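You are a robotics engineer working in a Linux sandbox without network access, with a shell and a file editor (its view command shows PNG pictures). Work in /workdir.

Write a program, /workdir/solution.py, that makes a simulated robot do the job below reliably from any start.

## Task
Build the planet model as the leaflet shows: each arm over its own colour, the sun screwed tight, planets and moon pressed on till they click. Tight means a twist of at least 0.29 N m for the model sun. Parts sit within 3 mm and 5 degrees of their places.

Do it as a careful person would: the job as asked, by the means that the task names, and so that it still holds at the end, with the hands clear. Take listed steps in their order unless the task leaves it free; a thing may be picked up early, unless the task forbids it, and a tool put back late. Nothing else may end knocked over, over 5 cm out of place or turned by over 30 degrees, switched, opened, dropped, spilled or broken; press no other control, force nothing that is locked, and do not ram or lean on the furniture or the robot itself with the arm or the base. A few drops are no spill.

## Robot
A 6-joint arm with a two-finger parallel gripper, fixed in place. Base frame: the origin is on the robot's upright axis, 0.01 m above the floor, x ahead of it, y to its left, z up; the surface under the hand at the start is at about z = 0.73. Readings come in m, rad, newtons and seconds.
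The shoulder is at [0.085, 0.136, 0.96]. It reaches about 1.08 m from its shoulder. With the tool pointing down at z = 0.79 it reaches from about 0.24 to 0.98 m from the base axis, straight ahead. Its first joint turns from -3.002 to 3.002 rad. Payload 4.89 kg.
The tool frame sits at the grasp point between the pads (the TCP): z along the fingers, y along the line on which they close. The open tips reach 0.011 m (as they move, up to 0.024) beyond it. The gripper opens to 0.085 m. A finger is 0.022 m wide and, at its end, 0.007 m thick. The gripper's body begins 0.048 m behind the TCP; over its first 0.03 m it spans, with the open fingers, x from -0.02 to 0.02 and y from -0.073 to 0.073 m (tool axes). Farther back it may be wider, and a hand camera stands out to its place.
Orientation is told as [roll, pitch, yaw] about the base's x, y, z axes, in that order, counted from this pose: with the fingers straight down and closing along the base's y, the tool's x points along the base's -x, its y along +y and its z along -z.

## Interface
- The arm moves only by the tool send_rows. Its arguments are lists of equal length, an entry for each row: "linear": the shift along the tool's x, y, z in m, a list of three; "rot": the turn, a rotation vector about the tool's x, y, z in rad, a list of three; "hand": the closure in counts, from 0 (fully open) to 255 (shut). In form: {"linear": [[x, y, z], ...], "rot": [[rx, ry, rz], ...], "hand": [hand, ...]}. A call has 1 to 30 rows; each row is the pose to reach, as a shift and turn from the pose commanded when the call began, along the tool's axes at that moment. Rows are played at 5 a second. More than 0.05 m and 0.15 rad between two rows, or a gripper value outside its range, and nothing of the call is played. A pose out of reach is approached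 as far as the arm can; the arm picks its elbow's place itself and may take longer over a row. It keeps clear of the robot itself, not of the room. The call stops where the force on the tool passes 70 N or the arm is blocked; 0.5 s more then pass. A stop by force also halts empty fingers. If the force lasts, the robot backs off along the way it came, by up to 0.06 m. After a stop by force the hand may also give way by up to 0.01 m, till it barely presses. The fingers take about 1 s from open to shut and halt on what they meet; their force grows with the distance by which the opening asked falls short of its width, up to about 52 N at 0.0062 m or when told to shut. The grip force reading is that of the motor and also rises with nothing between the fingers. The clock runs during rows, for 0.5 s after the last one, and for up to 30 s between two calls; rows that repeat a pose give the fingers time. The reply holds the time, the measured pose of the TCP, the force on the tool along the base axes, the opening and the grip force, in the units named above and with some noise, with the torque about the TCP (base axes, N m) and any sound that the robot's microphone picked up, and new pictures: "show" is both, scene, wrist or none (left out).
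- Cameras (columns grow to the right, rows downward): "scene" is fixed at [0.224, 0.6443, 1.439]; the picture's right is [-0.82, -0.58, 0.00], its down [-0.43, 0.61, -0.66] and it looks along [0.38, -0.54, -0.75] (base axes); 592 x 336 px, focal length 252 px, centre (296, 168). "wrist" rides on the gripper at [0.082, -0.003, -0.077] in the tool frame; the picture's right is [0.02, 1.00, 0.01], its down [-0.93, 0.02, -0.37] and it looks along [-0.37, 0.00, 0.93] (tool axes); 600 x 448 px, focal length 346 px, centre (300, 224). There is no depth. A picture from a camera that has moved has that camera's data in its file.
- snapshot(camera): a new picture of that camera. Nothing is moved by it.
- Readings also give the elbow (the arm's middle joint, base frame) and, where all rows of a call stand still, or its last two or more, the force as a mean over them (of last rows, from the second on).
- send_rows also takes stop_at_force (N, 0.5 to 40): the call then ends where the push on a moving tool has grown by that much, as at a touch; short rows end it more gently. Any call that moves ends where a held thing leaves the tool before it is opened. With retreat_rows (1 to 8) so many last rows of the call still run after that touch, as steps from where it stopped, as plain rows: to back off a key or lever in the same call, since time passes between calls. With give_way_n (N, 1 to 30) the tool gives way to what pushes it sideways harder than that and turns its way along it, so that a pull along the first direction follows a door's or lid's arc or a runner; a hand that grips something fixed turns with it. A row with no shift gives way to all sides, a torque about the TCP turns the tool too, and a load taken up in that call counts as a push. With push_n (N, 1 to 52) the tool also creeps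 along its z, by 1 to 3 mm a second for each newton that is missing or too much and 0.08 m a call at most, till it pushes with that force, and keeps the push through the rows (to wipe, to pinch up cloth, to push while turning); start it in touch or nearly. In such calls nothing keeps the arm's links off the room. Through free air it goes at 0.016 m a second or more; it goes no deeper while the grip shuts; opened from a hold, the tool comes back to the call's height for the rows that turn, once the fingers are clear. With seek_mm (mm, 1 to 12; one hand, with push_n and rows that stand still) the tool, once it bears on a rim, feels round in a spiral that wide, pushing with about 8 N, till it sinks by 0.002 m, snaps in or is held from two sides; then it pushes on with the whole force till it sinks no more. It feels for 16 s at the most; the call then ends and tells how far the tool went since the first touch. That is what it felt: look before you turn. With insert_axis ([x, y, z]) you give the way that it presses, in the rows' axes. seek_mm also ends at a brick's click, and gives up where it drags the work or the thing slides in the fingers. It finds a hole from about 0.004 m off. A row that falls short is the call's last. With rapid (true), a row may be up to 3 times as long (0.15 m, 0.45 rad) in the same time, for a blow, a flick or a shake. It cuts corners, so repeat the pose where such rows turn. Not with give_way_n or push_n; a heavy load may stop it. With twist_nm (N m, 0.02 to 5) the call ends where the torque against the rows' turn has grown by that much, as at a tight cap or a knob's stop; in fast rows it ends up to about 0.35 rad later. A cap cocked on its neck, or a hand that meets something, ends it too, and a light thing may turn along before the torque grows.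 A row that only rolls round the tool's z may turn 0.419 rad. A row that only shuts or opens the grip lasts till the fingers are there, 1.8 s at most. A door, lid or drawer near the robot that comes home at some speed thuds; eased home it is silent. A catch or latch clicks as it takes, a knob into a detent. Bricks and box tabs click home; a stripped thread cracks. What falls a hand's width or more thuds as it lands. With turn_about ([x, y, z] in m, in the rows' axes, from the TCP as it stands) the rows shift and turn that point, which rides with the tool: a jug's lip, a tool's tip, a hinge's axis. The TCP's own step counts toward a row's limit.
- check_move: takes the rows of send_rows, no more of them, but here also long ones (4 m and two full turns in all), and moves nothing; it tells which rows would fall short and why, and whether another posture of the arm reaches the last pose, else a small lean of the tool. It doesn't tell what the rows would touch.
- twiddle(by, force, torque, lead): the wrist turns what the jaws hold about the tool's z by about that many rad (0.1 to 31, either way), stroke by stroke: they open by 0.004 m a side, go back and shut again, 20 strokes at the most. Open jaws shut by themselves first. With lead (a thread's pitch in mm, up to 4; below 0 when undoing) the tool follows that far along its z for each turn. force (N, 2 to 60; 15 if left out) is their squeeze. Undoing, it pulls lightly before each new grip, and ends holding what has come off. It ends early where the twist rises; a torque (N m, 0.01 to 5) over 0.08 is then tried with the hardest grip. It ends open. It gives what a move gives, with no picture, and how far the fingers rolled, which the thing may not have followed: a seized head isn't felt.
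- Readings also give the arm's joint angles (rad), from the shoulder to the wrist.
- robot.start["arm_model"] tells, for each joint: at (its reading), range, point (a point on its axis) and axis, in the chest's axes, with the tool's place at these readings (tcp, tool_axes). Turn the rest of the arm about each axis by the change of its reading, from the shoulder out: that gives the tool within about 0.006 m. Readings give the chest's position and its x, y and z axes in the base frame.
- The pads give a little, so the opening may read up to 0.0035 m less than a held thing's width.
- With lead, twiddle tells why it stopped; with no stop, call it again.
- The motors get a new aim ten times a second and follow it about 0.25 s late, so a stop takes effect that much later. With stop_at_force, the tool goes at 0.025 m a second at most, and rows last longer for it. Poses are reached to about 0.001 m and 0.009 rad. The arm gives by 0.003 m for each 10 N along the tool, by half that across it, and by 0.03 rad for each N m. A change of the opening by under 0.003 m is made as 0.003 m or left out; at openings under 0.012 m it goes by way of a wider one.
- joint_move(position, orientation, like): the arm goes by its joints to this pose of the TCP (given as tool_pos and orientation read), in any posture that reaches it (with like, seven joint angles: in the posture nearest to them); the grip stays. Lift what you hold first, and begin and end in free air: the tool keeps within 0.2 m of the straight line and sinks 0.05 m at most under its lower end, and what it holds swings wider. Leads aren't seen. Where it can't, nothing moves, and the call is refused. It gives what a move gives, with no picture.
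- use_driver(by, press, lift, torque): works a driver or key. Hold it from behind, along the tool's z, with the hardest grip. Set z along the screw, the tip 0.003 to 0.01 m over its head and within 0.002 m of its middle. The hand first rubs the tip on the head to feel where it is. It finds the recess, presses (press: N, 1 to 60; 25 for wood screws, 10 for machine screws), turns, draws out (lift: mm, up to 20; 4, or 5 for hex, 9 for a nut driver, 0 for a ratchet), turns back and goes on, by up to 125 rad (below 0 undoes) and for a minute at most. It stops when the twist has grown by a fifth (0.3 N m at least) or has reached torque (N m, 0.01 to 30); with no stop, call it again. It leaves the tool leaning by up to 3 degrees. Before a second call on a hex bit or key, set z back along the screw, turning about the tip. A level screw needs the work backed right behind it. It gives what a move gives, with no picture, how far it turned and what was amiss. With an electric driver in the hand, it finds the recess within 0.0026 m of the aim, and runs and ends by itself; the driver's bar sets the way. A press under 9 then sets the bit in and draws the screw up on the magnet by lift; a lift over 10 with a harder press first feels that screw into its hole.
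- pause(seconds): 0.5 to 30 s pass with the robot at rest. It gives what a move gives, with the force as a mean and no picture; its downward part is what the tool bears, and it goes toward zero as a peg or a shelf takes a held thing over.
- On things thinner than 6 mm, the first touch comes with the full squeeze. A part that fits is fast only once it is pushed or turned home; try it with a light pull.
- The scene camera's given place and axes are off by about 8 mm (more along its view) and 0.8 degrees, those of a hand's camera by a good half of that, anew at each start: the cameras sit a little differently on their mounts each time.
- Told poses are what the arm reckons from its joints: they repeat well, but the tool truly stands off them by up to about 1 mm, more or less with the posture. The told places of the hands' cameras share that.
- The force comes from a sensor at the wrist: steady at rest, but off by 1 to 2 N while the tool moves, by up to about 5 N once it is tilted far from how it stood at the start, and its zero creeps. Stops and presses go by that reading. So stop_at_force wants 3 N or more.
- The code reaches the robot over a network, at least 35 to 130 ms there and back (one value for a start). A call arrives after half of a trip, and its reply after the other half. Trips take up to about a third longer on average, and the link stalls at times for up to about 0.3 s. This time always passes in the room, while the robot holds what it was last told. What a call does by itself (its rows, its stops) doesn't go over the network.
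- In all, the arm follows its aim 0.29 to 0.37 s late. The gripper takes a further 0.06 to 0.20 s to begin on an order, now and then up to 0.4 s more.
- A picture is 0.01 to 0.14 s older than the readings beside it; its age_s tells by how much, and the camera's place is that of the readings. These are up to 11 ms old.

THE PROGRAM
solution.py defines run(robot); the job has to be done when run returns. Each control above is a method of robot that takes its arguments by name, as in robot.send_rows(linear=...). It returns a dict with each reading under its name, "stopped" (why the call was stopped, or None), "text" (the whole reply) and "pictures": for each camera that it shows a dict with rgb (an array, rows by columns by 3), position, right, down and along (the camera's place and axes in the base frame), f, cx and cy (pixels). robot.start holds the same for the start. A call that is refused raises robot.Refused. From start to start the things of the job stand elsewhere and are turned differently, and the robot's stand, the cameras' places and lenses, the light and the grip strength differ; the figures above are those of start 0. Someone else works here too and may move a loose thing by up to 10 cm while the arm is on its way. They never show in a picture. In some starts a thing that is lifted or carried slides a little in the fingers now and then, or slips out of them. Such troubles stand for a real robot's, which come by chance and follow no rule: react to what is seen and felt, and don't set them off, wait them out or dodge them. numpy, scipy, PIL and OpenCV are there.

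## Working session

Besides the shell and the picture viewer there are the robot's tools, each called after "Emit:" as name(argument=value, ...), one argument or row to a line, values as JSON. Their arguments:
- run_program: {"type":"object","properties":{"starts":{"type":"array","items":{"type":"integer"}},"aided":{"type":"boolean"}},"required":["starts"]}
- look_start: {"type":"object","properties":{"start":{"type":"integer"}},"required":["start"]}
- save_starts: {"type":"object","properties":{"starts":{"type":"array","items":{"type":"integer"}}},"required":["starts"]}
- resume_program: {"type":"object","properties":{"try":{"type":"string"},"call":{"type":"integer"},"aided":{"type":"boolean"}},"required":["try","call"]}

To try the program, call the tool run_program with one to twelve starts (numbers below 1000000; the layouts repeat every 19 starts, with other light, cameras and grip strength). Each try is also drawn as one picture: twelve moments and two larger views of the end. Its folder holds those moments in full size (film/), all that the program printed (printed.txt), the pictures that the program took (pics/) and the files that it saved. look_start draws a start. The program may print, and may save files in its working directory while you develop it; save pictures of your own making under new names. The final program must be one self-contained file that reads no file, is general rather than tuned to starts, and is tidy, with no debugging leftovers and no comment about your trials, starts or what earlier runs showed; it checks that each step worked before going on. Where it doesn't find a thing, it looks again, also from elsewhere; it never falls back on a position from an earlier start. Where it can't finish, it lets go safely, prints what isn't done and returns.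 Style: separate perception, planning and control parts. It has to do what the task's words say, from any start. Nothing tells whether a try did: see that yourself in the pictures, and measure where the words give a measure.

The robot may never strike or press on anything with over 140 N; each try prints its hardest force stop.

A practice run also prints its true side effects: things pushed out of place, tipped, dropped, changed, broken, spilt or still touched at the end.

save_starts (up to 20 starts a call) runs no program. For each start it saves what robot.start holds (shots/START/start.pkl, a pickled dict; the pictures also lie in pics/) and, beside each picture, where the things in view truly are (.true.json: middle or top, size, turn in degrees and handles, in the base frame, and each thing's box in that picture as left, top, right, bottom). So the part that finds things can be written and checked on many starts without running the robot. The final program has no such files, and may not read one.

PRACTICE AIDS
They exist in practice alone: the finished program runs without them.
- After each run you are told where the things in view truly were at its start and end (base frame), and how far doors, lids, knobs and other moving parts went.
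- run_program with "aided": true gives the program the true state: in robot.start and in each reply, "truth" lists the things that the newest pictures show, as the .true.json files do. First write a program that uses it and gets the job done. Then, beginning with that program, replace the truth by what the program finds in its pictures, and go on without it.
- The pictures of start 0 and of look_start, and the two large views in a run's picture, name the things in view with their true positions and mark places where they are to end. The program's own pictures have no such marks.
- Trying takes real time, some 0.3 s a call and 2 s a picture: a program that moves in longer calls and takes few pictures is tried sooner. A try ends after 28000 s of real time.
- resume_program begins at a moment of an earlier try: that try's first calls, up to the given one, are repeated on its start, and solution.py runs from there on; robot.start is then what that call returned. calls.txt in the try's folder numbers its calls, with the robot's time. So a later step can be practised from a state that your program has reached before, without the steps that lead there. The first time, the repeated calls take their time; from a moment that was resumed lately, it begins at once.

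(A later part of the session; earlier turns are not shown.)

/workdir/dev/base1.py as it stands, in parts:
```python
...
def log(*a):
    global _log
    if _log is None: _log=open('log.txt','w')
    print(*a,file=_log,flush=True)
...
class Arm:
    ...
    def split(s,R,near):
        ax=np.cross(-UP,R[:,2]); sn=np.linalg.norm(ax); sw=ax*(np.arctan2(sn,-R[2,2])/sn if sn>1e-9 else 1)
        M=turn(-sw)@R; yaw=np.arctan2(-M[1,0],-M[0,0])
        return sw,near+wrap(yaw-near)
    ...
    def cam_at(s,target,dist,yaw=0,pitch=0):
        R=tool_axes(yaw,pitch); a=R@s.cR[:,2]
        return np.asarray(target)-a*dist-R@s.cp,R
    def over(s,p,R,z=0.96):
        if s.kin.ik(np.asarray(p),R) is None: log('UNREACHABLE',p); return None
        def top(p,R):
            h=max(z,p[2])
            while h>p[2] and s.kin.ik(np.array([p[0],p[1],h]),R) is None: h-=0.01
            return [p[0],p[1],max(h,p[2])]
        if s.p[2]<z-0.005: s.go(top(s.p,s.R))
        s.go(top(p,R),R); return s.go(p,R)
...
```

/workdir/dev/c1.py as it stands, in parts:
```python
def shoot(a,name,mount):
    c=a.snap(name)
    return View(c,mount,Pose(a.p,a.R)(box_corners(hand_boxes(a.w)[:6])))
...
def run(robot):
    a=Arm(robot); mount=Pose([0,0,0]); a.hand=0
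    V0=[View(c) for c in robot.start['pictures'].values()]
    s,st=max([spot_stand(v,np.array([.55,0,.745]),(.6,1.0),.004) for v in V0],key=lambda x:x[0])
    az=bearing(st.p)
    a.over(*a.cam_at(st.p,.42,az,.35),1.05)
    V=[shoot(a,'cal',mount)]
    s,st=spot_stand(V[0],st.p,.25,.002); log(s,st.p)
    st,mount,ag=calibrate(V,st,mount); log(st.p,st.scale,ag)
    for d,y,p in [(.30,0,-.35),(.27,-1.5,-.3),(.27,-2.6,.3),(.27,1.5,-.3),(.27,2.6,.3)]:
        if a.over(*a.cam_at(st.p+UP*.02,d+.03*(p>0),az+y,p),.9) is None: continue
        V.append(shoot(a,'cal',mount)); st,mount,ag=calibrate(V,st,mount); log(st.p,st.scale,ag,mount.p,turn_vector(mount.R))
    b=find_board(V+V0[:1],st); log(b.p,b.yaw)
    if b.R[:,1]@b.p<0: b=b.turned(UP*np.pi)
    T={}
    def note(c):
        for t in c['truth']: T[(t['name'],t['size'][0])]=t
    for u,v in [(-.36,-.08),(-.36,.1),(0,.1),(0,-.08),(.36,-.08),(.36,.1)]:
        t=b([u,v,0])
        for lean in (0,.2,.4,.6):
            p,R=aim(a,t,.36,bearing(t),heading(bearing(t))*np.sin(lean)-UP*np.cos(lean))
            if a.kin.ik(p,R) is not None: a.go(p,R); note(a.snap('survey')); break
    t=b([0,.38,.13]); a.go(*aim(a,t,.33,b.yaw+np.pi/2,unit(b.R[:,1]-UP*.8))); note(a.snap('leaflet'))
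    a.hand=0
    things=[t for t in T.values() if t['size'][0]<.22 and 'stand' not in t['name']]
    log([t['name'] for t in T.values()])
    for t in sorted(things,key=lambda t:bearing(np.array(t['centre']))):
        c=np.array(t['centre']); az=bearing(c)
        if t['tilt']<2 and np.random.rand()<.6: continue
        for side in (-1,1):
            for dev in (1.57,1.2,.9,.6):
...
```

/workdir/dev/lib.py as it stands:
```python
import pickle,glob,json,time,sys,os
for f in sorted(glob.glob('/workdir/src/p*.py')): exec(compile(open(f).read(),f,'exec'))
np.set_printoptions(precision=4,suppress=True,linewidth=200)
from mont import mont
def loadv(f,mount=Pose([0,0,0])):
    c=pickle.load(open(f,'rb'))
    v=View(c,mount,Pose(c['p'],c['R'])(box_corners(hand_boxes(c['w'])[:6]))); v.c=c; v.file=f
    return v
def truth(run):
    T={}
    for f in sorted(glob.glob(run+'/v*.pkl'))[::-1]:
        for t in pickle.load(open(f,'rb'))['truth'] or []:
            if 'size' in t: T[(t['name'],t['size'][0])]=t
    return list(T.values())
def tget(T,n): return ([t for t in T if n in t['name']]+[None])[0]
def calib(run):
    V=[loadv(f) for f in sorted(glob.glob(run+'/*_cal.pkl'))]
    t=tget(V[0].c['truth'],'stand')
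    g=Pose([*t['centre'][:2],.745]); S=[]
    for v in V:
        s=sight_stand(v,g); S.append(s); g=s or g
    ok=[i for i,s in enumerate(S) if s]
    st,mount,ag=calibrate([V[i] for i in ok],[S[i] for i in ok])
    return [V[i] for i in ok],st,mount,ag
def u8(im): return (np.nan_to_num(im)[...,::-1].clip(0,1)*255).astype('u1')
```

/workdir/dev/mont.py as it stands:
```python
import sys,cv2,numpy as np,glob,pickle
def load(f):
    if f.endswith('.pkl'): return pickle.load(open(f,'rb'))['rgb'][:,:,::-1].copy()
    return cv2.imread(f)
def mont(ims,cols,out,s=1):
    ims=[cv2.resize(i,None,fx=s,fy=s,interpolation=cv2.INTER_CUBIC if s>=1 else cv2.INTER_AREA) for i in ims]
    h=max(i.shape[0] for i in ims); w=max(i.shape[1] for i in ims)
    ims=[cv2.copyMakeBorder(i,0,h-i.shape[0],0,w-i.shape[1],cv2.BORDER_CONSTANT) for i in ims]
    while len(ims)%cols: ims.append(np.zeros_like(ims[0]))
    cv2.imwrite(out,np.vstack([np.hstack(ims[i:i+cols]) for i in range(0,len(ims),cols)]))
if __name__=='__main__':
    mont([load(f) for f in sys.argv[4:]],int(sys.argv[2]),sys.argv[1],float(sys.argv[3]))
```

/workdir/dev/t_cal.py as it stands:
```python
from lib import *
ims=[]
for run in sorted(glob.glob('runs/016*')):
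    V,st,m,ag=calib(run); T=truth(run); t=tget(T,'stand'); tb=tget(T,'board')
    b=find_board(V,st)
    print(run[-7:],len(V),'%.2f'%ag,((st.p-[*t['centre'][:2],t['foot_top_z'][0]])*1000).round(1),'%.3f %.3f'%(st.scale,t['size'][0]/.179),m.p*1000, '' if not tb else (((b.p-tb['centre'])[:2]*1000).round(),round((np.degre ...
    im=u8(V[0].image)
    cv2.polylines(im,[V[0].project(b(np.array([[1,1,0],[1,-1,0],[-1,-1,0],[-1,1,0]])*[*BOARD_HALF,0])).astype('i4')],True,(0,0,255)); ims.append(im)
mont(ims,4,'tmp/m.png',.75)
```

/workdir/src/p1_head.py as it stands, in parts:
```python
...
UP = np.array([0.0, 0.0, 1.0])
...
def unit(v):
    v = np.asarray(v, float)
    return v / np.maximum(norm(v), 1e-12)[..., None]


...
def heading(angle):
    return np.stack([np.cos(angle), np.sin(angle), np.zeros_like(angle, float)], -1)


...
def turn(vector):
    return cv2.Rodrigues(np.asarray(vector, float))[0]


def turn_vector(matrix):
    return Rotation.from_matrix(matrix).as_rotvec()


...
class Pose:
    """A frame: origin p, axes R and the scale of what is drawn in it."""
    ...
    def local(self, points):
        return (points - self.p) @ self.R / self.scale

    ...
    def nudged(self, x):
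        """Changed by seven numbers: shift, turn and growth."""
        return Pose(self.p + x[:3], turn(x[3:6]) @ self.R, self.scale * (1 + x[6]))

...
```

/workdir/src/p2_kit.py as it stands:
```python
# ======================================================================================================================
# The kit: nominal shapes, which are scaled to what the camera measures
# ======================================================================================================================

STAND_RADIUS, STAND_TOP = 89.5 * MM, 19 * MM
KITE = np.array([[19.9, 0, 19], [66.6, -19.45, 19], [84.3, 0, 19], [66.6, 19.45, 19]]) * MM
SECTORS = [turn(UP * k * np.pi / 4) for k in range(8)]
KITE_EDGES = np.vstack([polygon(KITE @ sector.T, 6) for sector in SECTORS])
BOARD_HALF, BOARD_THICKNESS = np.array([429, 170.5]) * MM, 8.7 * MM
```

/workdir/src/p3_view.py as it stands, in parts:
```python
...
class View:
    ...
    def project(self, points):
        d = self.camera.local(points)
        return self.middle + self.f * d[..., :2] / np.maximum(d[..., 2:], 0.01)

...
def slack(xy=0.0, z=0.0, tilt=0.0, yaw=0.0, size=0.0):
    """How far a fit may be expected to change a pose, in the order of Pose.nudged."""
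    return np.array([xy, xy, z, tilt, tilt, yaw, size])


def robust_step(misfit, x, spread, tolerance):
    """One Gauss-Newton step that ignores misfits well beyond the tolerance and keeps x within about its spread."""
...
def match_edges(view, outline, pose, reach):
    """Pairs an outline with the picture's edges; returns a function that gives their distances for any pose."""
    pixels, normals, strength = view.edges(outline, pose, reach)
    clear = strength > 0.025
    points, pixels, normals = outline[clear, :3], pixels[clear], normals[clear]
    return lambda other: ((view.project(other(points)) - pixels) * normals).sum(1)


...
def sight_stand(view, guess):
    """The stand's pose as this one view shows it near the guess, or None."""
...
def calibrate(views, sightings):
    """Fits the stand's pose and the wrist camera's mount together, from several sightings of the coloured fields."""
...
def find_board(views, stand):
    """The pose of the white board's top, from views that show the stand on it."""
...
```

View /workdir/tmp/m.png

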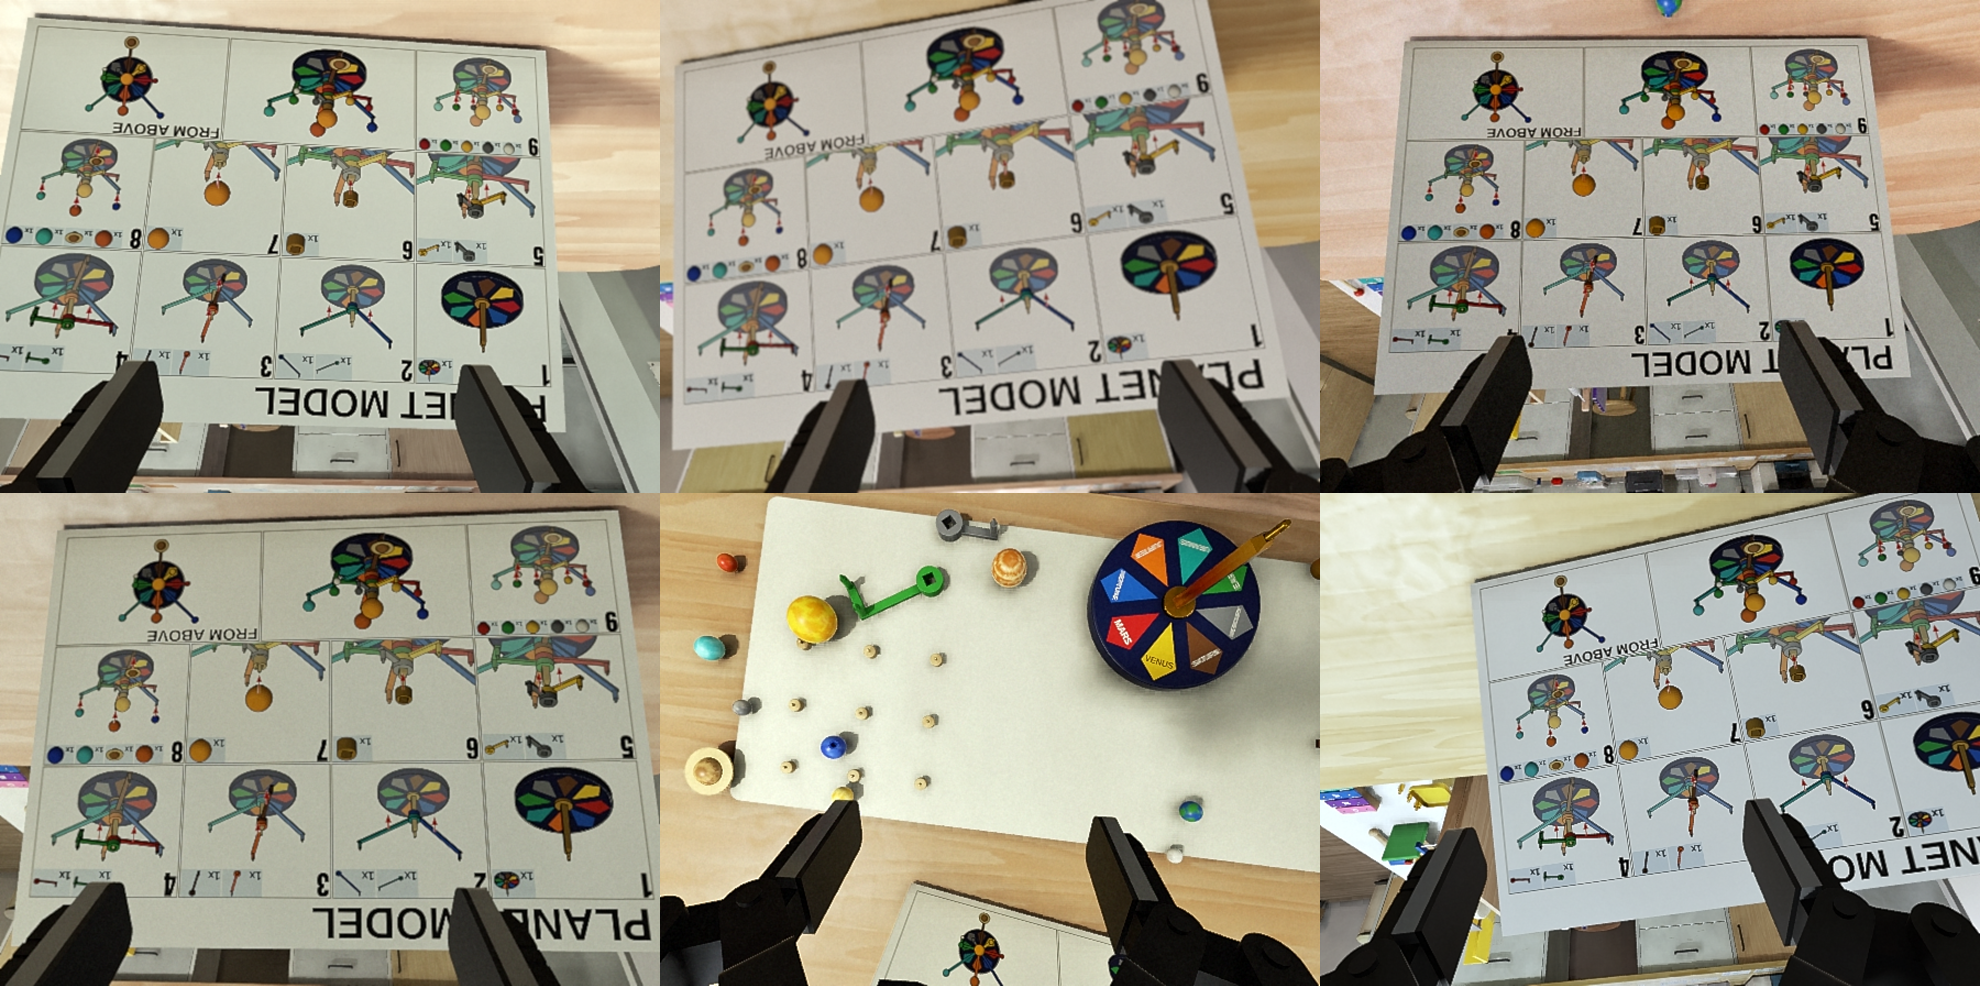

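```bash
cd /workdir; python3 dev/t_cal.py
```

```text
_start1 6 0.98 [-0.7 -0.5 -0.1] 0.958 0.955 [3.311  0.2295 2.7864] 
start10 6 0.98 [-0.2 -0.2  0.3] 0.975 0.961 [ 0.2192  0.3687 -2.5654] 
start14 6 0.98 [ 0.3 -0.5  0.9] 1.001 1.000 [ 2.2095  6.0821 -6.5296] 
start15 6 0.95 [-0.   0.5  1. ] 0.988 0.978 [-5.1816 -1.8296  5.8961] (array([ 4., 13.]), 1, array([0.8494, 0.3381, 0.0213]))
_start2 6 0.98 [-0.1  0.3  0.8] 0.955 0.950 [ 4.1211 -5.0761  1.8564] 
_start3 6 0.98 [-0.5 -1.   0.1] 1.010 1.006 [ 0.1061  2.4848 -9.3677] (array([-2.,  0.]), 0, array([0.8532, 0.3395, 0.0218]))
_start4 6 0.97 [ 0.5 -0.   1.1] 1.021 1.006 [-0.6524 -1.1929 -3.1716] (array([4., 6.]), -1, array([0.8453, 0.3359, 0.0215]))
_start5 6 0.98 [-0.8  1.   1. ] 0.995 0.994 [1.2561 0.9262 0.9302] (array([-1., -0.]), 0, array([0.8549, 0.3395, 0.0211]))
_start6 6 0.98 [-0.2  0.3  0.8] 1.009 1.011 [ 2.5046  0.3855 -1.3696] (array([-2.,  5.]), 0, array([0.859 , 0.3418, 0.0218]))
_start7 6 0.97 [-0.4  0.4  0.2] 0.946 0.950 [ -1.0849   0.1636 -12.0265] (array([-3.,  1.]), 0, array([0.8608, 0.3426, 0.0212]))
_start8 6 0.97 [-1.1 -0.2  0.2] 0.985 0.989 [ 1.7862  6.8235 12.6656] (array([-1.,  3.]), 0, array([0.8576, 0.341 , 0.0213]))
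_start9 6 0.97 [0.1 0.2 0.3] 0.984 0.983 [ 1.6901  0.113  -5.0636] 
```

```bash
cd /workdir && cat > dev/t_cal2.py <<'EOF'
from lib import *
for run in sorted(glob.glob('runs/016*')):
    V,st,m,ag=calib(run); T=truth(run); t=tget(T,'stand')
    V=V+[v for v in [loadv(f,m) for f in sorted(glob.glob(run+'/*survey.pkl'))] if sight_stand(v,st)]
    S=[sight_stand(v,st) for v in V]
    matches = [match_edges(view, KITE_EDGES, pose, 1.5) for view, pose in zip(V,S)]
    f0=V[0].f; out=''
    for sf,sk in ((0,0),(.03,0),(.03,.1)):
        spread = np.concatenate([slack(0.05, 0.05, 0, 0.2, 0.1), slack(0.015, 0.02, 0.03, 0.03,sf),[sk]])
        def proj(self,points):
            d = self.camera.local(points); q=d[..., :2] / d[..., 2:]
            return self.middle + self.f * q*(1+self.k*(q*q).sum(-1,keepdims=True))
        def misfit(y):
            for view in V:
                view.camera = view.told @ Pose(y[7:10], turn(y[10:13])); view.f=f0*(1+y[13]); view.k=y[14]; view.project=proj.__get__(view)
            return np.concatenate([match(st.nudged(y[:7])) for match in matches])
        x = np.zeros(15)
        for tolerance in (30, 10, 3, 1, 0.7): x = robust_step(misfit, x, spread, tolerance)
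        s=st.nudged(x[:7])
        out+=' | ds %5.1f%% dz %.1f mz %5.1f f %5.2f%% k %.3f r %.3f'%(100*(s.scale-t['size'][0]/.179),1000*(s.p[2]-t['foot_top_z'][0]),x[9]*1000,x[13]*100,x[14],np.median(abs(misfit(x))))
    print(run[-3:],len(V),out)
EOF
python3 dev/t_cal2.py
```

```text
rt1 8  | ds  -0.0% dz 0.1 mz   3.4 f  0.00% k 0.000 r 0.175 | ds  -0.0% dz 0.1 mz   3.3 f  0.02% k 0.000 r 0.174 | ds  -0.1% dz 0.1 mz   3.7 f  0.06% k -0.006 r 0.176
t10 7  | ds   0.3% dz 0.7 mz   0.9 f  0.00% k 0.000 r 0.212 | ds   0.1% dz 0.7 mz  -1.9 f  1.12% k 0.000 r 0.198 | ds   0.2% dz 0.7 mz  -2.0 f  0.94% k 0.020 r 0.195
t14 8  | ds   0.4% dz 1.2 mz  -7.6 f  0.00% k 0.000 r 0.176 | ds   0.4% dz 1.2 mz  -7.6 f -0.01% k 0.000 r 0.176 | ds   0.4% dz 1.2 mz  -7.6 f  0.05% k -0.001 r 0.177
t15 6  | ds   1.0% dz 1.0 mz   6.0 f  0.00% k 0.000 r 0.229 | ds   1.6% dz 0.9 mz   6.7 f -0.91% k 0.000 r 0.227 | ds   1.4% dz 0.9 mz   7.7 f -0.71% k -0.055 r 0.219
rt2 8  | ds   0.0% dz 0.7 mz   3.8 f  0.00% k 0.000 r 0.132 | ds   0.1% dz 0.7 mz   2.3 f  0.49% k 0.000 r 0.132 | ds   0.1% dz 0.7 mz   2.3 f  0.49% k -0.000 r 0.132
rt3 6  | ds   0.5% dz 0.1 mz  -9.5 f  0.00% k 0.000 r 0.146 | ds   0.1% dz 0.1 mz  -9.4 f  0.43% k 0.000 r 0.144 | ds   0.1% dz 0.1 mz  -8.8 f  0.36% k -0.022 r 0.143
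rt4 6  | ds   1.5% dz 1.1 mz  -3.0 f  0.00% k 0.000 r 0.164 | ds   2.0% dz 1.0 mz  -3.1 f -0.44% k 0.000 r 0.161 | ds   2.2% dz 1.0 mz  -4.2 f -0.56% k 0.045 r 0.158
rt5 6  | ds   0.1% dz 1.0 mz   1.0 f  0.00% k 0.000 r 0.190 | ds   0.2% dz 1.0 mz   1.0 f -0.13% k 0.000 r 0.188 | ds   0.0% dz 1.0 mz   2.7 f -0.07% k -0.066 r 0.184
rt6 6  | ds  -0.2% dz 0.8 mz  -1.3 f  0.00% k 0.000 r 0.162 | ds  -0.7% dz 0.9 mz  -2.0 f  0.74% k 0.000 r 0.161 | ds  -0.7% dz 0.9 mz  -2.4 f  0.72% k 0.021 r 0.162
rt7 8  | ds   0.2% dz 0.6 mz -14.6 f  0.00% k 0.000 r 0.199 | ds   0.2% dz 0.6 mz -13.8 f -0.26% k 0.000 r 0.200 | ds   0.1% dz 0.6 mz -14.0 f -0.15% k -0.002 r 0.197
rt8 6  | ds  -0.4% dz 0.2 mz  12.7 f  0.00% k 0.000 r 0.151 | ds  -0.6% dz 0.3 mz  12.8 f  0.24% k 0.000 r 0.149 | ds  -0.8% dz 0.3 mz  14.7 f  0.12% k -0.061 r 0.150
rt9 8  | ds  -0.2% dz 0.1 mz  -3.7 f  0.00% k 0.000 r 0.170 | ds  -0.2% dz 0.1 mz  -4.1 f  0.14% k 0.000 r 0.170 | ds  -0.3% dz 0.1 mz  -4.1 f  0.15% k -0.001 r 0.171
```

```bash
cd /workdir && sed -i 's/89.5 \* MM, 19 \* MM/89.5 * MM, 19.6 * MM/; s/, 19\]/, 19.6]/g' src/p2_kit.py && python3 - <<'EOF'
s=open('dev/c1.py').read()
a=s.index("    V=[shoot"); b=s.index("    b=find_board")
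s=s[:a]+'''    V=[shoot(a,'cal',mount)]; S=[sight_stand(V[0],st)]; st=S[0]
    for d,y,p,o in [(.32,0,.3,-.16),(.27,-1.5,-.4,0),(.3,-2.6,.3,0),(.32,0,.3,.16),(.27,1.5,-.4,0),(.3,2.6,.3,0)]:
        if a.over(*a.cam_at(st.p+UP*.02+o*heading(az+y+np.pi/2),d,az+y,p),.9) is None: continue
        v=shoot(a,'cal',mount); s=sight_stand(v,st)
        if s: V.append(v); S.append(s)
    st,mount,ag=calibrate(V,S); log(st.p,st.scale,ag,mount.p,turn_vector(mount.R))
'''+s[b:]
s=s.replace("for t in c['truth']: T[","for t in [t for t in c['truth'] if 'size' in t]: T[").replace("    t=b([0,.38","    #t=b([0,.38")
open('dev/c1.py','w').write(s)
EOF
cat dev/base1.py src/p1_head.py src/p2_kit.py src/p3_view.py src/p5_plan.py dev/c1.py > solution.py
```

```text
(no output)
```

Emit:
run_program(
  starts=[3,4,5,6,8,15,21,26,18],
  aided=true,
)

```text
start 3: the program ran to its end; ended at 136 s after 97 calls; force stops 0; side effects: none; picture: runs/017_start3/film.png
truly, at the start (base frame, m): planet stand middle [0.604, 0.197, 0.82], turned 144.0 degrees; planet arm middle [0.796, 0.544, 0.759], turned 97.0 degrees; planet arm middle [0.676, 0.546, 0.759], turned -83.0 degrees; planet arm middle [0.749, 0.525, 0.759], turned -71.0 degrees; planet arm middle [0.624, 0.549, 0.759], turned -80.0 degrees; planet arm middle [0.581, 0.514, 0.759], turned 96.0 degrees; planet arm middle [0.581, -0.068, 0.759], turned 1.0 degrees; planet arm middle [0.475, 0.557, 0.756], turned 128.0 degrees; planet arm middle [0.735, 0.041, 0.759], turned -65.0 degrees; brass sleeve middle [0.6, 0.401, 0.753], turned 113.0 degrees; planet neptune middle [0.886, -0.198, 0.758], turned -109.0 degrees; planet uranus middle [0.715, -0.218, 0.758], turned 4.0 degrees; planet saturn middle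 [0.721, -0.122, 0.761], turned -157.0 degrees; planet jupiter middle [0.582, 0.048, 0.764], turned -126.0 degrees; planet mars middle [0.651, -0.125, 0.754], turned -87.0 degrees; planet venus middle [0.844, -0.056, 0.756], turned 176.0 degrees
truly, at the end (base frame, m): planet stand middle [0.598, 0.136, 0.82], turned 144.0 degrees; planet arm middle [0.796, 0.543, 0.759], turned 97.0 degrees; planet arm middle [0.676, 0.545, 0.759], turned -83.0 degrees; planet arm middle [0.749, 0.524, 0.759], turned -71.0 degrees; planet arm middle [0.624, 0.547, 0.759], turned -80.0 degrees; planet arm middle [0.581, 0.513, 0.759], turned 96.0 degrees; planet arm middle [0.581, -0.07, 0.759], turned 1.0 degrees; planet arm middle [0.474, 0.554, 0.755], turned 126.0 degrees; planet arm middle [0.735, 0.039, 0.759], turned -65.0 degrees; brass sleeve middle [0.6, 0.4, 0.753], turned 113.0 degrees; planet jupiter middle [0.579, 0.029, 0.764], turned -127.0 degrees; teal painting shirt middle [0.61, 0.805, 0.768], its own corners (two of the hem, then the upper outer ends) [[0.528, 0.781, 0.737], [0.602, 0.808, 0.737], [0.67, 0.713, 0.737], [0.545, 0.872, 0.737]], the middle of its top edge [0.703, 0.788, 0.738], 20% lying open; planet kit board middle [0.703, 0.21, 0.747], turned -83.0 degrees

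start 4: the program ran to its end; ended at 156 s after 110 calls; force stops 0; side effects: none; picture: runs/017_start4/film.png
truly, at the start (base frame, m): planet stand middle [0.657, -0.242, 0.824], turned -148.0 degrees; planet arm middle [0.965, -0.096, 0.762], turned 47.0 degrees; planet arm middle [1.049, -0.126, 0.762], turned 59.0 degrees; planet arm middle [1.011, -0.111, 0.762], turned 49.0 degrees; planet arm middle [0.937, -0.046, 0.762], turned 47.0 degrees; planet arm middle [0.902, 0.051, 0.762], turned 152.0 degrees; planet arm middle [0.502, -0.439, 0.762], turned -97.0 degrees; planet arm middle [0.837, 0.025, 0.762], turned -174.0 degrees; planet arm middle [0.483, -0.325, 0.762], turned -166.0 degrees; brass sleeve middle [0.834, -0.115, 0.757], turned -43.0 degrees; planet uranus middle [0.36, -0.662, 0.752], turned 133.0 degrees; planet saturn middle [0.541, -0.587, 0.764], turned -32.0 degrees; planet jupiter middle [0.629, -0.433, 0.767], turned 8.0 degrees; model moon middle [0.877, -0.362, 0.756], turned 26.0 degrees; model sun middle [0.494, -0.63, 0.771], turned -25.0 degrees
truly, at the end (base frame, m): planet stand middle [0.657, -0.242, 0.824], turned -148.0 degrees; planet arm middle [0.965, -0.096, 0.762], turned 47.0 degrees; planet arm middle [1.049, -0.126, 0.762], turned 59.0 degrees; planet arm middle [1.011, -0.111, 0.762], turned 49.0 degrees; planet arm middle [0.937, -0.046, 0.762], turned 47.0 degrees; planet arm middle [0.902, 0.051, 0.762], turned 152.0 degrees; planet arm middle [0.502, -0.439, 0.762], turned -97.0 degrees; planet arm middle [0.837, 0.025, 0.762], turned -174.0 degrees; planet arm middle [0.483, -0.325, 0.762], turned -166.0 degrees; brass sleeve middle [0.834, -0.115, 0.757], turned -43.0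 degrees; planet jupiter middle [0.629, -0.433, 0.767], turned 8.0 degrees; planet kit board middle [0.734, -0.3, 0.75], turned -131.0 degrees; teal painting shirt middle [1.118, 0.169, 0.772], its own corners (two of the hem, then the upper outer ends) [[1.045, 0.214, 0.741], [1.115, 0.178, 0.741], [1.089, 0.063, 0.74], [1.125, 0.262, 0.74]], the middle of its top edge [1.167, 0.089, 0.741], 20% lying open; packing board middle [0.776, -0.329, 0.587], turned -132.0 degrees

start 5: the program ran to its end; ended at 130 s after 92 calls; force stops 0; side effects: none; picture: runs/017_start5/film.png
truly, at the start (base frame, m): planet stand middle [0.721, 0.19, 0.831], turned -86.0 degrees; planet arm middle [0.951, 0.483, 0.768], turned 16.0 degrees; planet arm middle [0.76, 0.478, 0.771], turned 92.0 degrees; planet arm middle [0.814, 0.44, 0.771], turned -91.0 degrees; planet arm middle [0.723, 0.466, 0.771], turned 86.0 degrees; planet arm middle [0.661, 0.504, 0.771], turned -121.0 degrees; planet arm middle [0.671, -0.002, 0.771], turned -78.0 degrees; planet arm middle [0.573, 0.485, 0.77], turned 62.0 degrees; planet arm middle [0.589, 0.095, 0.771], turned -50.0 degrees; brass sleeve middle [0.726, 0.335, 0.765], turned -19.0 degrees; planet neptune middle [0.621, -0.167, 0.769], turned -8.0 degrees; planet uranus middle [0.82, -0.235, 0.77], turned 124.0 degrees; planet saturn middle [0.793, -0.132, 0.772], turned 78.0 degrees; planet jupiter middle [0.602, 0.182, 0.775], turned 132.0 degrees; planet mars middle [0.737, -0.26, 0.766], turned -120.0 degrees; planet venus middle [0.65, -0.132, 0.767], turned -16.0 degrees
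truly, at the end (base frame, m): planet stand middle [0.72, 0.19, 0.831], turned -86.0 degrees; planet arm middle [0.951, 0.483, 0.768], turned 16.0 degrees; planet arm middle [0.76, 0.478, 0.771], turned 92.0 degrees; planet arm middle [0.814, 0.44, 0.771], turned -91.0 degrees; planet arm middle [0.723, 0.466, 0.771], turned 86.0 degrees; planet arm middle [0.661, 0.504, 0.771], turned -121.0 degrees; planet arm middle [0.671, -0.002, 0.771], turned -78.0 degrees; planet arm middle [0.573, 0.485, 0.77], turned 62.0 degrees; planet arm middle [0.589, 0.095, 0.771], turned -50.0 degrees; brass sleeve middle [0.726, 0.335, 0.765], turned -19.0 degrees; planet jupiter middle [0.602, 0.182, 0.775], turned 132.0 degrees; teal painting shirt middle [0.753, 0.755, 0.78], its own corners (two of the hem, then the upper outer ends) [[0.667, 0.75, 0.749], [0.745, 0.76, 0.749], [0.79, 0.652, 0.749], [0.704, 0.835, 0.749]], the middle of its top edge [0.839, 0.718, 0.75], 20% lying open; planet kit board middle [0.713, 0.157, 0.758], turned -96.0 degrees; folded painting shirt middle [0.76, 0.442, 0.479], turned -68.0 degrees; folded painting shirt middle [0.767, 0.439, 0.458], turned -70.0 degrees; packing board middle [0.763, 0.151, 0.595], turned -96.0 degrees

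start 6: the program ran to its end; ended at 113 s after 82 calls; force stops 0; side effects: none; picture: runs/017_start6/film.png
truly, at the start (base frame, m): planet stand middle [0.452, 0.582, 0.816], turned 35.0 degrees; planet arm middle [0.354, 0.844, 0.754], turned -49.0 degrees; planet arm middle [0.32, 0.818, 0.754], turned 125.0 degrees; planet arm middle [0.296, 0.762, 0.754], turned 128.0 degrees; planet arm middle [0.224, 0.75, 0.754], turned -44.0 degrees; planet arm middle [0.207, 0.68, 0.754], turned 102.0 degrees; planet arm middle [0.585, 0.294, 0.754], turned -104.0 degrees; planet arm middle [0.16, 0.627, 0.754], turned 136.0 degrees; planet arm middle [0.344, 0.462, 0.754], turned -158.0 degrees; brass sleeve middle [0.175, 0.559, 0.74], turned -124.0 degrees; planet uranus middle [0.754, 0.26, 0.754], turned 7.0 degrees; planet saturn middle [0.83, 0.345, 0.764], turned 70.0 degrees; planet jupiter middle [0.413, 0.417, 0.759], turned -15.0 degrees; planet mars middle [0.595, 0.203, 0.749], turned -25.0 degrees; planet venus middle [0.799, 0.41, 0.751], turned 55.0 degrees; planet mercury middle [0.737, 0.3, 0.749], turned 129.0 degrees
truly, at the end (base frame, m): planet stand middle [0.452, 0.582, 0.816], turned 35.0 degrees; planet arm middle [0.354, 0.844, 0.754], turned -49.0 degrees; planet arm middle [0.32, 0.818, 0.754], turned 125.0 degrees; planet arm middle [0.296, 0.762, 0.754], turned 128.0 degrees; planet arm middle [0.224, 0.75, 0.754], turned -44.0 degrees; planet arm middle [0.207, 0.68, 0.754], turned 102.0 degrees; planet arm middle [0.585, 0.294, 0.754], turned -104.0 degrees; planet arm middle [0.16, 0.627, 0.754], turned 136.0 degrees; planet arm middle [0.344, 0.462, 0.754], turned -158.0 degrees; brass sleeve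 middle [0.175, 0.559, 0.74], turned -124.0 degrees; planet saturn middle [0.83, 0.345, 0.764], turned 70.0 degrees; planet jupiter middle [0.413, 0.417, 0.759], turned -15.0 degrees; model sun middle [0.653, 0.152, 0.763], turned 131.0 degrees; planet kit board middle [0.481, 0.52, 0.742], turned -46.0 degrees; teal painting shirt middle [0.046, 0.933, 0.763], its own corners (two of the hem, then the upper outer ends) [[-0.005, 0.863, 0.733], [0.037, 0.931, 0.732], [0.149, 0.896, 0.732], [-0.046, 0.947, 0.732]], the middle of its top edge [0.13, 0.976, 0.733], 20% lying open; packing board middle [0.517, 0.555, 0.578], turned -46.0 degrees

start 8: the program ran to its end; ended at 99 s after 72 calls; force stops 0; side effects: none; picture: runs/017_start8/film.png
truly, at the start (base frame, m): planet stand middle [0.633, 0.088, 0.831], turned 98.0 degrees; planet arm middle [0.801, 0.338, 0.771], turned 89.0 degrees; planet arm middle [0.705, 0.41, 0.771], turned 88.0 degrees; planet arm middle [0.757, 0.427, 0.771], turned -105.0 degrees; planet arm middle [0.666, 0.422, 0.771], turned 79.0 degrees; planet arm middle [0.589, 0.39, 0.771], turned 79.0 degrees; planet arm middle [0.56, -0.137, 0.771], turned 109.0 degrees; planet arm middle [0.547, 0.448, 0.771], turned 111.0 degrees; planet arm middle [0.631, -0.091, 0.771], turned -158.0 degrees; brass sleeve middle [0.523, 0.221, 0.766], turned 126.0 degrees; planet uranus middle [0.498, -0.186, 0.771], turned 133.0 degrees; planet saturn middle [0.765, -0.289, 0.772], turned 5.0 degrees; planet jupiter middle [0.579, -0.052, 0.776], turned 177.0 degrees; planet mars middle [0.659, -0.194, 0.767], turned 106.0 degrees; planet earth middle [0.835, -0.114, 0.76], turned 101.0 degrees; planet venus middle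 [0.698, -0.277, 0.768], turned -66.0 degrees
truly, at the end (base frame, m): planet stand middle [0.623, 0.036, 0.831], turned 90.0 degrees; planet arm middle [0.801, 0.337, 0.771], turned 89.0 degrees; planet arm middle [0.704, 0.409, 0.771], turned 88.0 degrees; planet arm middle [0.757, 0.426, 0.771], turned -105.0 degrees; planet arm middle [0.666, 0.421, 0.771], turned 79.0 degrees; planet arm middle [0.588, 0.389, 0.771], turned 79.0 degrees; planet arm middle [0.546, 0.447, 0.771], turned 110.0 degrees; brass sleeve middle [0.523, 0.22, 0.766], turned 126.0 degrees; planet leaflet middle [1.024, 0.178, 0.881], turned -97.0 degrees; planet kit board middle [0.663, 0.098, 0.759], turned -92.0 degrees; teal painting shirt middle [0.663, 0.699, 0.781], its own corners (two of the hem, then the upper outer ends) [[0.578, 0.688, 0.75], [0.655, 0.704, 0.75], [0.707, 0.599, 0.75], [0.609, 0.775, 0.75]], the middle of its top edge [0.752, 0.668, 0.751], 20% lying open

start 15: the program ran to its end; ended at 175 s after 118 calls; force stops 0; side effects: none; picture: runs/017_start15/film.png
truly, at the start (base frame, m): planet stand middle [0.614, 0.224, 0.817], turned 45.0 degrees; planet arm middle [0.823, 0.534, 0.757], turned -88.0 degrees; planet arm middle [0.728, 0.526, 0.757], turned 89.0 degrees; planet arm middle [0.778, 0.544, 0.757], turned 82.0 degrees; planet arm middle [0.671, 0.556, 0.757], turned -100.0 degrees; planet arm middle [0.556, 0.515, 0.757], turned 27.0 degrees; planet arm middle [0.607, -0.012, 0.757], turned 6.0 degrees; planet arm middle [0.546, 0.607, 0.757], turned 1.0 degrees; planet arm middle [0.494, -0.006, 0.749], turned 116.0 degrees; brass sleeve middle [0.568, 0.446, 0.752], turned -149.0 degrees; planet neptune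 middle [0.697, -0.27, 0.746], turned -9.0 degrees; planet uranus middle [0.792, -0.137, 0.757], turned -95.0 degrees; planet saturn middle [0.748, -0.071, 0.767], turned 84.0 degrees; planet jupiter middle [0.709, 0.032, 0.762], turned -153.0 degrees; planet mars middle [0.813, -0.027, 0.752], turned 148.0 degrees; planet earth middle [0.884, -0.177, 0.745], turned -88.0 degrees
truly, at the end (base frame, m): planet stand middle [0.614, 0.224, 0.817], turned 45.0 degrees; planet arm middle [0.823, 0.534, 0.757], turned -88.0 degrees; planet arm middle [0.728, 0.526, 0.757], turned 89.0 degrees; planet arm middle [0.778, 0.544, 0.757], turned 82.0 degrees; planet arm middle [0.671, 0.556, 0.757], turned -100.0 degrees; planet arm middle [0.556, 0.515, 0.757], turned 27.0 degrees; planet arm middle [0.607, -0.012, 0.757], turned 6.0 degrees; planet arm middle [0.546, 0.607, 0.757], turned 1.0 degrees; planet arm middle [0.494, -0.006, 0.749], turned 116.0 degrees; brass sleeve middle [0.568, 0.446, 0.752], turned -149.0 degrees; planet saturn middle [0.748, -0.071, 0.767], turned 84.0 degrees; planet jupiter middle [0.709, 0.032, 0.762], turned -153.0 degrees; model sun middle [0.57, -0.179, 0.766], turned -155.0 degrees; planet kit board middle [0.695, 0.216, 0.745], turned -91.0 degrees; planet leaflet middle [1.006, 0.178, 0.868], turned -89.0 degrees

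start 21: the program ran to its end; ended at 141 s after 96 calls; force stops 0; side effects: none; picture: runs/017_start21/film.png
truly, at the start (base frame, m): planet stand middle [0.664, 0.255, 0.818], turned -83.0 degrees; planet arm middle [0.811, 0.525, 0.76], turned 87.0 degrees; planet arm middle [0.704, 0.539, 0.76], turned 84.0 degrees; planet arm middle [0.74, 0.535, 0.76], turned 90.0 degrees; planet arm middle [0.639, 0.527, 0.76], turned 85.0 degrees; planet arm middle [0.565, 0.593, 0.76], turned -96.0 degrees; planet arm middle [0.69, 0.092, 0.76], turned -109.0 degrees; planet arm middle [0.493, 0.564, 0.759], turned -4.0 degrees; planet arm middle [0.467, 0.026, 0.752], turned -124.0 degrees; planet neptune middle [0.743, -0.088, 0.759], turned 178.0 degrees; planet uranus middle [0.583, -0.049, 0.76], turned -41.0 degrees; planet saturn middle [0.634, -0.22, 0.754], turned 111.0 degrees; planet jupiter middle [0.476, 0.181, 0.757], turned 155.0 degrees; planet mars middle [0.538, -0.213, 0.748], turned -33.0 degrees; planet earth middle [0.839, -0.203, 0.749], turned -78.0 degrees; planet venus middle [0.574, -0.13, 0.757], turned -123.0 degrees
truly, at the end (base frame, m): planet stand middle [0.664, 0.255, 0.818], turned -83.0 degrees; planet arm middle [0.811, 0.525, 0.76], turned 87.0 degrees; planet arm middle [0.662, 0.477, 0.76], turned 86.0 degrees; planet arm middle [0.74, 0.535, 0.76], turned 90.0 degrees; planet arm middle [0.639, 0.527, 0.76], turned 85.0 degrees; planet arm middle [0.565, 0.593, 0.76], turned -96.0 degrees; planet arm middle [0.69, 0.092, 0.76], turned -109.0 degrees; planet arm middle [0.493, 0.564, 0.759], turned -4.0 degrees; planet arm middle [0.467, 0.026, 0.752], turned -124.0 degrees; planet uranus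 middle [0.583, -0.049, 0.76], turned -41.0 degrees; planet saturn middle [0.634, -0.22, 0.754], turned 111.0 degrees; planet jupiter middle [0.476, 0.181, 0.757], turned 155.0 degrees; model sun middle [0.509, -0.137, 0.768], turned 56.0 degrees; teal painting shirt middle [0.638, 0.828, 0.771], its own corners (two of the hem, then the upper outer ends) [[0.553, 0.814, 0.74], [0.63, 0.833, 0.74], [0.686, 0.73, 0.74], [0.582, 0.903, 0.74]], the middle of its top edge [0.728, 0.8, 0.741], 20% lying open; planet kit board middle [0.66, 0.229, 0.749], turned -90.0 degrees; packing board middle [0.71, 0.229, 0.586], turned -90.0 degrees

start 26: the program ran to its end; ended at 146 s after 97 calls; force stops 0; side effects: none; picture: runs/017_start26/film.png
truly, at the start (base frame, m): planet stand middle [0.605, 0.225, 0.821], turned 126.0 degrees; planet arm middle [0.871, 0.542, 0.761], turned -112.0 degrees; planet arm middle [0.758, 0.517, 0.764], turned -81.0 degrees; planet arm middle [0.709, 0.476, 0.764], turned -81.0 degrees; planet arm middle [0.653, 0.509, 0.764], turned -83.0 degrees; planet arm middle [0.605, 0.51, 0.764], turned 95.0 degrees; planet arm middle [0.623, -0.06, 0.764], turned -57.0 degrees; planet arm middle [0.548, 0.554, 0.764], turned 28.0 degrees; planet arm middle [0.553, 0.005, 0.764], turned 89.0 degrees; brass sleeve middle [0.538, 0.38, 0.759], turned 62.0 degrees; planet neptune middle [0.804, -0.096, 0.762], turned -35.0 degrees; planet uranus middle [0.714, -0.241, 0.755], turned 12.0 degrees; planet saturn middle [0.839, -0.217, 0.757], turned -47.0 degrees; planet jupiter middle [0.595, 0.054, 0.768], turned -126.0 degrees; planet mars middle [0.622, -0.239, 0.751], turned -46.0 degrees; planet earth middle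 [0.809, 0.272, 0.761], turned -133.0 degrees
truly, at the end (base frame, m): planet stand middle [0.605, 0.225, 0.821], turned 126.0 degrees; planet arm middle [0.871, 0.542, 0.761], turned -112.0 degrees; planet arm middle [0.758, 0.517, 0.764], turned -81.0 degrees; planet arm middle [0.709, 0.476, 0.764], turned -81.0 degrees; planet arm middle [0.653, 0.509, 0.764], turned -83.0 degrees; planet arm middle [0.605, 0.51, 0.764], turned 95.0 degrees; planet arm middle [0.623, -0.06, 0.764], turned -57.0 degrees; planet arm middle [0.548, 0.554, 0.764], turned 28.0 degrees; planet arm middle [0.553, 0.005, 0.764], turned 89.0 degrees; brass sleeve middle [0.538, 0.38, 0.759], turned 62.0 degrees; planet neptune middle [0.804, -0.096, 0.762], turned -35.0 degrees; planet uranus middle [0.714, -0.241, 0.755], turned 12.0 degrees; planet saturn middle [0.839, -0.217, 0.757], turned -47.0 degrees; planet jupiter middle [0.595, 0.054, 0.768], turned -126.0 degrees; planet mars middle [0.622, -0.239, 0.751], turned -46.0 degrees; planet venus middle [0.845, -0.08, 0.761], turned -23.0 degrees

start 18: the program ran to its end; ended at 115 s after 80 calls; force stops 0; side effects: none; picture: runs/017_start18/film.png
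truly, at the start (base frame, m): planet stand middle [0.701, 0.302, 0.832], turned 105.0 degrees; planet arm middle [0.849, 0.623, 0.77], turned -63.0 degrees; planet arm middle [0.729, 0.56, 0.77], turned 84.0 degrees; planet arm middle [0.773, 0.536, 0.77], turned 94.0 degrees; planet arm middle [0.67, 0.533, 0.77], turned -76.0 degrees; planet arm middle [0.619, 0.517, 0.77], turned 103.0 degrees; planet arm middle [0.641, -0.048, 0.77], turned 112.0 degrees; planet arm middle [0.54, 0.563, 0.77], turned 46.0 degrees; planet arm middle [0.57, 0.031, 0.77], turned 21.0 degrees; brass sleeve middle [0.527, 0.464, 0.764], turned -34.0 degrees; planet neptune middle [0.678, -0.121, 0.768], turned -59.0 degrees; planet uranus middle [0.649, -0.216, 0.769], turned 66.0 degrees; planet saturn middle [0.568, -0.068, 0.771], turned -45.0 degrees; planet jupiter middle [0.547, 0.136, 0.775], turned 103.0 degrees; planet earth middle [0.901, 0.177, 0.757], turned -151.0 degrees; planet venus middle [0.751, -0.182, 0.766], turned 44.0 degrees
truly, at the end (base frame, m): planet stand middle [0.701, 0.302, 0.832], turned 105.0 degrees; planet arm middle [0.849, 0.623, 0.77], turned -63.0 degrees; planet arm middle [0.729, 0.56, 0.77], turned 84.0 degrees; planet arm middle [0.773, 0.536, 0.77], turned 94.0 degrees; planet arm middle [0.67, 0.533, 0.77], turned -76.0 degrees; planet arm middle [0.619, 0.517, 0.77], turned 103.0 degrees; planet arm middle [0.641, -0.048, 0.77], turned 112.0 degrees; planet arm middle [0.54, 0.563, 0.77], turned 46.0 degrees; planet arm middle [0.57, 0.031, 0.77], turned 21.0 degrees; brass sleeve middle [0.527, 0.464, 0.764], turned -34.0 degrees; planet neptune middle [0.678, -0.121, 0.768], turned -59.0 degrees; planet uranus middle [0.649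, -0.216, 0.769], turned 66.0 degrees; planet saturn middle [0.568, -0.068, 0.771], turned -45.0 degrees; planet jupiter middle [0.547, 0.136, 0.775], turned 103.0 degrees; planet venus middle [0.751, -0.182, 0.766], turned 44.0 degrees; model sun middle [0.775, -0.046, 0.778], turned 73.0 degrees
```

```bash
cd /workdir; cat > dev/prep.py <<'EOF'
from lib import *
D={}
for run in ['runs/016_start%d'%i for i in (1,9,10,14)]+sorted(glob.glob('runs/017*')):
    V,st,m,ag=calib(run); T=truth(run); t=tget(T,'stand'); tb=tget(T,'board')
    V=V+[v for v in [loadv(f,m) for f in sorted(glob.glob(run+'/*survey.pkl'))] if sight_stand(v,st)]
    st,m,ag=calibrate(V,[sight_stand(v,st) for v in V])
    b=find_board(V,st)
    print(run[-7:],len(V),'%.2f'%ag,((st.p-[*t['centre'][:2],t['foot_top_z'][0]])*1000).round(1),'%.3f %.3f'%(st.scale,t['size'][0]/.179), '' if not tb else (((b.p-tb['centre'])[:2]*1000).round(),round((np.degrees(b.yaw)-tb['yaw']+90)%180-90),np.array(tb['size'])/st.scale),len(T))
    D[run]=dict(st=st.__dict__,m=m.__dict__,b=b.__dict__,T=T)
pickle.dump(D,open('tmp/data.pkl','wb'))
EOF
python3 dev/prep.py; cat >> dev/lib.py <<'EOF'
def data():
    for run,d in pickle.load(open('/workdir/tmp/data.pkl','rb')).items():
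        yield run,Pose(**d['st']),Pose(**d['m']),Pose(**d['b']),d['T']
def facing(v,c,half,n):
    d=unit(c-v.camera.p); r=unit(np.cross(d,UP)); dn=np.cross(d,r)
    g=np.linspace(-half,half,n); X,Y=np.meshgrid(g,g)
    uv=v.project(c+X[...,None]*r+Y[...,None]*dn).astype('f4')
    return cv2.remap(v.c['rgb'][:,:,::-1].copy(),uv,None,cv2.INTER_CUBIC)
def label(im,s,y=12): cv2.putText(im,s,(2,y),0,.4,(255,0,255),1); return im
EOF
cat > dev/t_show.py <<'EOF'
from lib import *
ims=[]
for run,st,m,b,T in data():
    for f in sorted(glob.glob(run+'/*close*')):
        n=f.split('_')[-1][:-4]
        if n in('arm','sleeve'): continue
        v=loadv(f,m); t=tget(v.c['truth'],n)
        if t and (t['tilt']>2 or run[-2:] in('t9','15')): ims.append(label(facing(v,np.array(t['centre']),.022 if t['size'][0]<.03 else .036,150),f"{run[14:]} {n} {t['tilt']}"))
mont(ims[:72],12,'tmp/m.png')
EOF
python3 dev/t_show.py
```

```text
_start1 8 0.99 [-0.7 -0.6 -0.5] 0.955 0.955  16
_start9 8 0.98 [ 0.2  0.3 -0.5] 0.981 0.983  20
start10 7 0.98 [-0.2 -0.2  0.2] 0.963 0.961  19
start14 8 0.98 [ 0.2 -0.4  0.6] 1.003 1.000  16
start15 9 0.97 [-0.1  0.6  0.9] 0.980 0.978 (array([-1.,  4.]), 1, array([0.8563, 0.3409, 0.0214])) 24
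start18 9 0.96 [-0.9  1.6  0.7] 1.021 1.022  17
start21 9 0.98 [-0.3  0.1 -0.2] 0.948 0.950 (array([-1.,  1.]), 0, array([0.8587, 0.3418, 0.0211])) 24
start26 8 0.98 [-0.1  1.   0.4] 0.952 0.950  17
_start3 10 0.98 [-0.6 -0.9 -0.2] 1.007 1.006 (array([-2.,  0.]), 0, array([0.8557, 0.3405, 0.0218])) 22
_start4 9 0.97 [0.7 0.1 0.4] 1.011 1.006 (array([2., 3.]), 0, array([0.8534, 0.3392, 0.0218])) 23
_start5 9 0.98 [-0.8  1.   0.4] 0.990 0.994 (array([4., 4.]), 0, array([0.8593, 0.3413, 0.0212])) 24
_start6 9 0.98 [-0.2  0.5 -0. ] 1.012 1.011 (array([-2., -2.]), 0, array([0.8566, 0.3408, 0.0217])) 25
_start8 9 0.97 [-1.1 -0.2  0.1] 0.986 0.989 (array([-1.,  3.]), 0, array([0.8574, 0.3409, 0.0213])) 22
```

View /workdir/tmp/m.png

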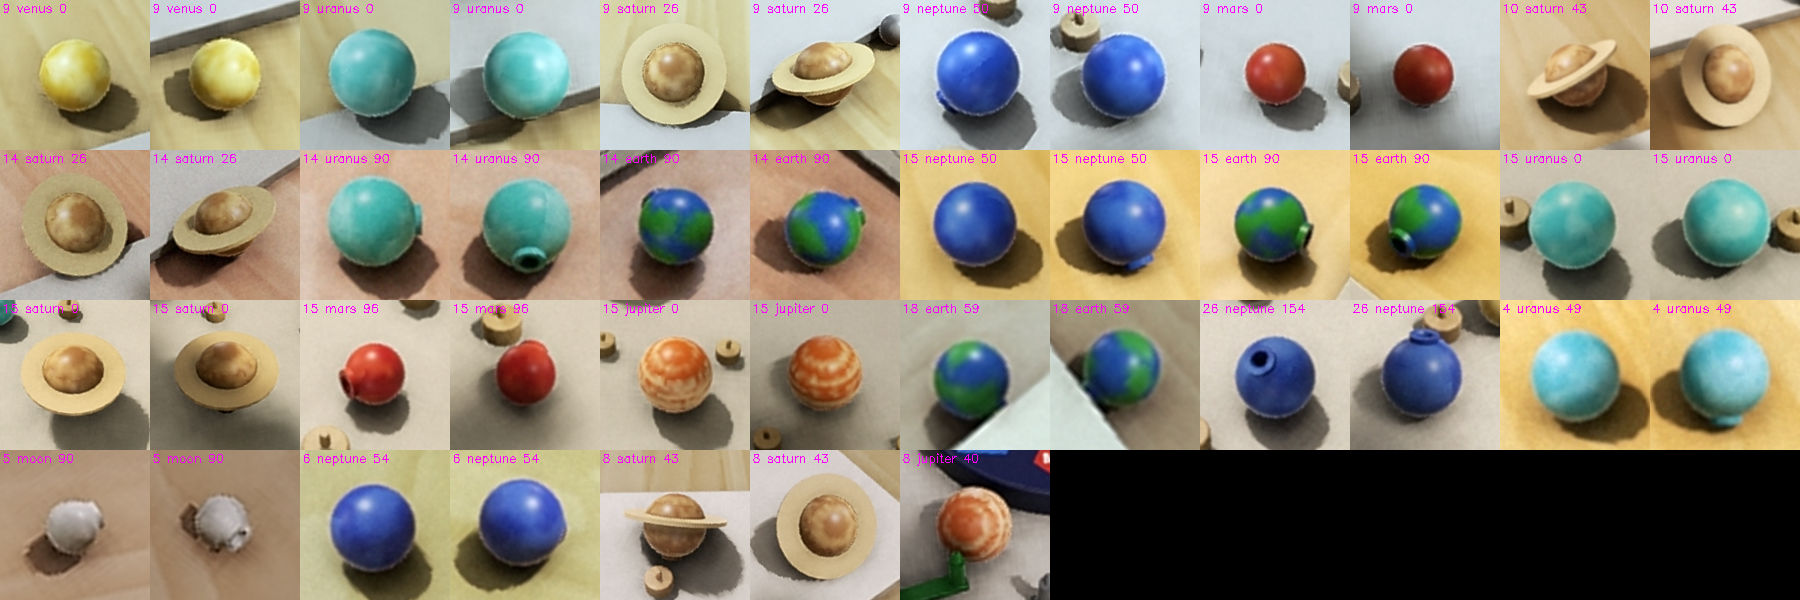

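```bash
cd /workdir && python3 dev/mont.py tmp/m.png 3 1.1 runs/017_start4/v007* runs/017_start4/v012* runs/017_start18/v012*  runs/017_start5/v007* runs/017_start5/v012* runs/017_start21/v011*
```

```text
(no output)
```

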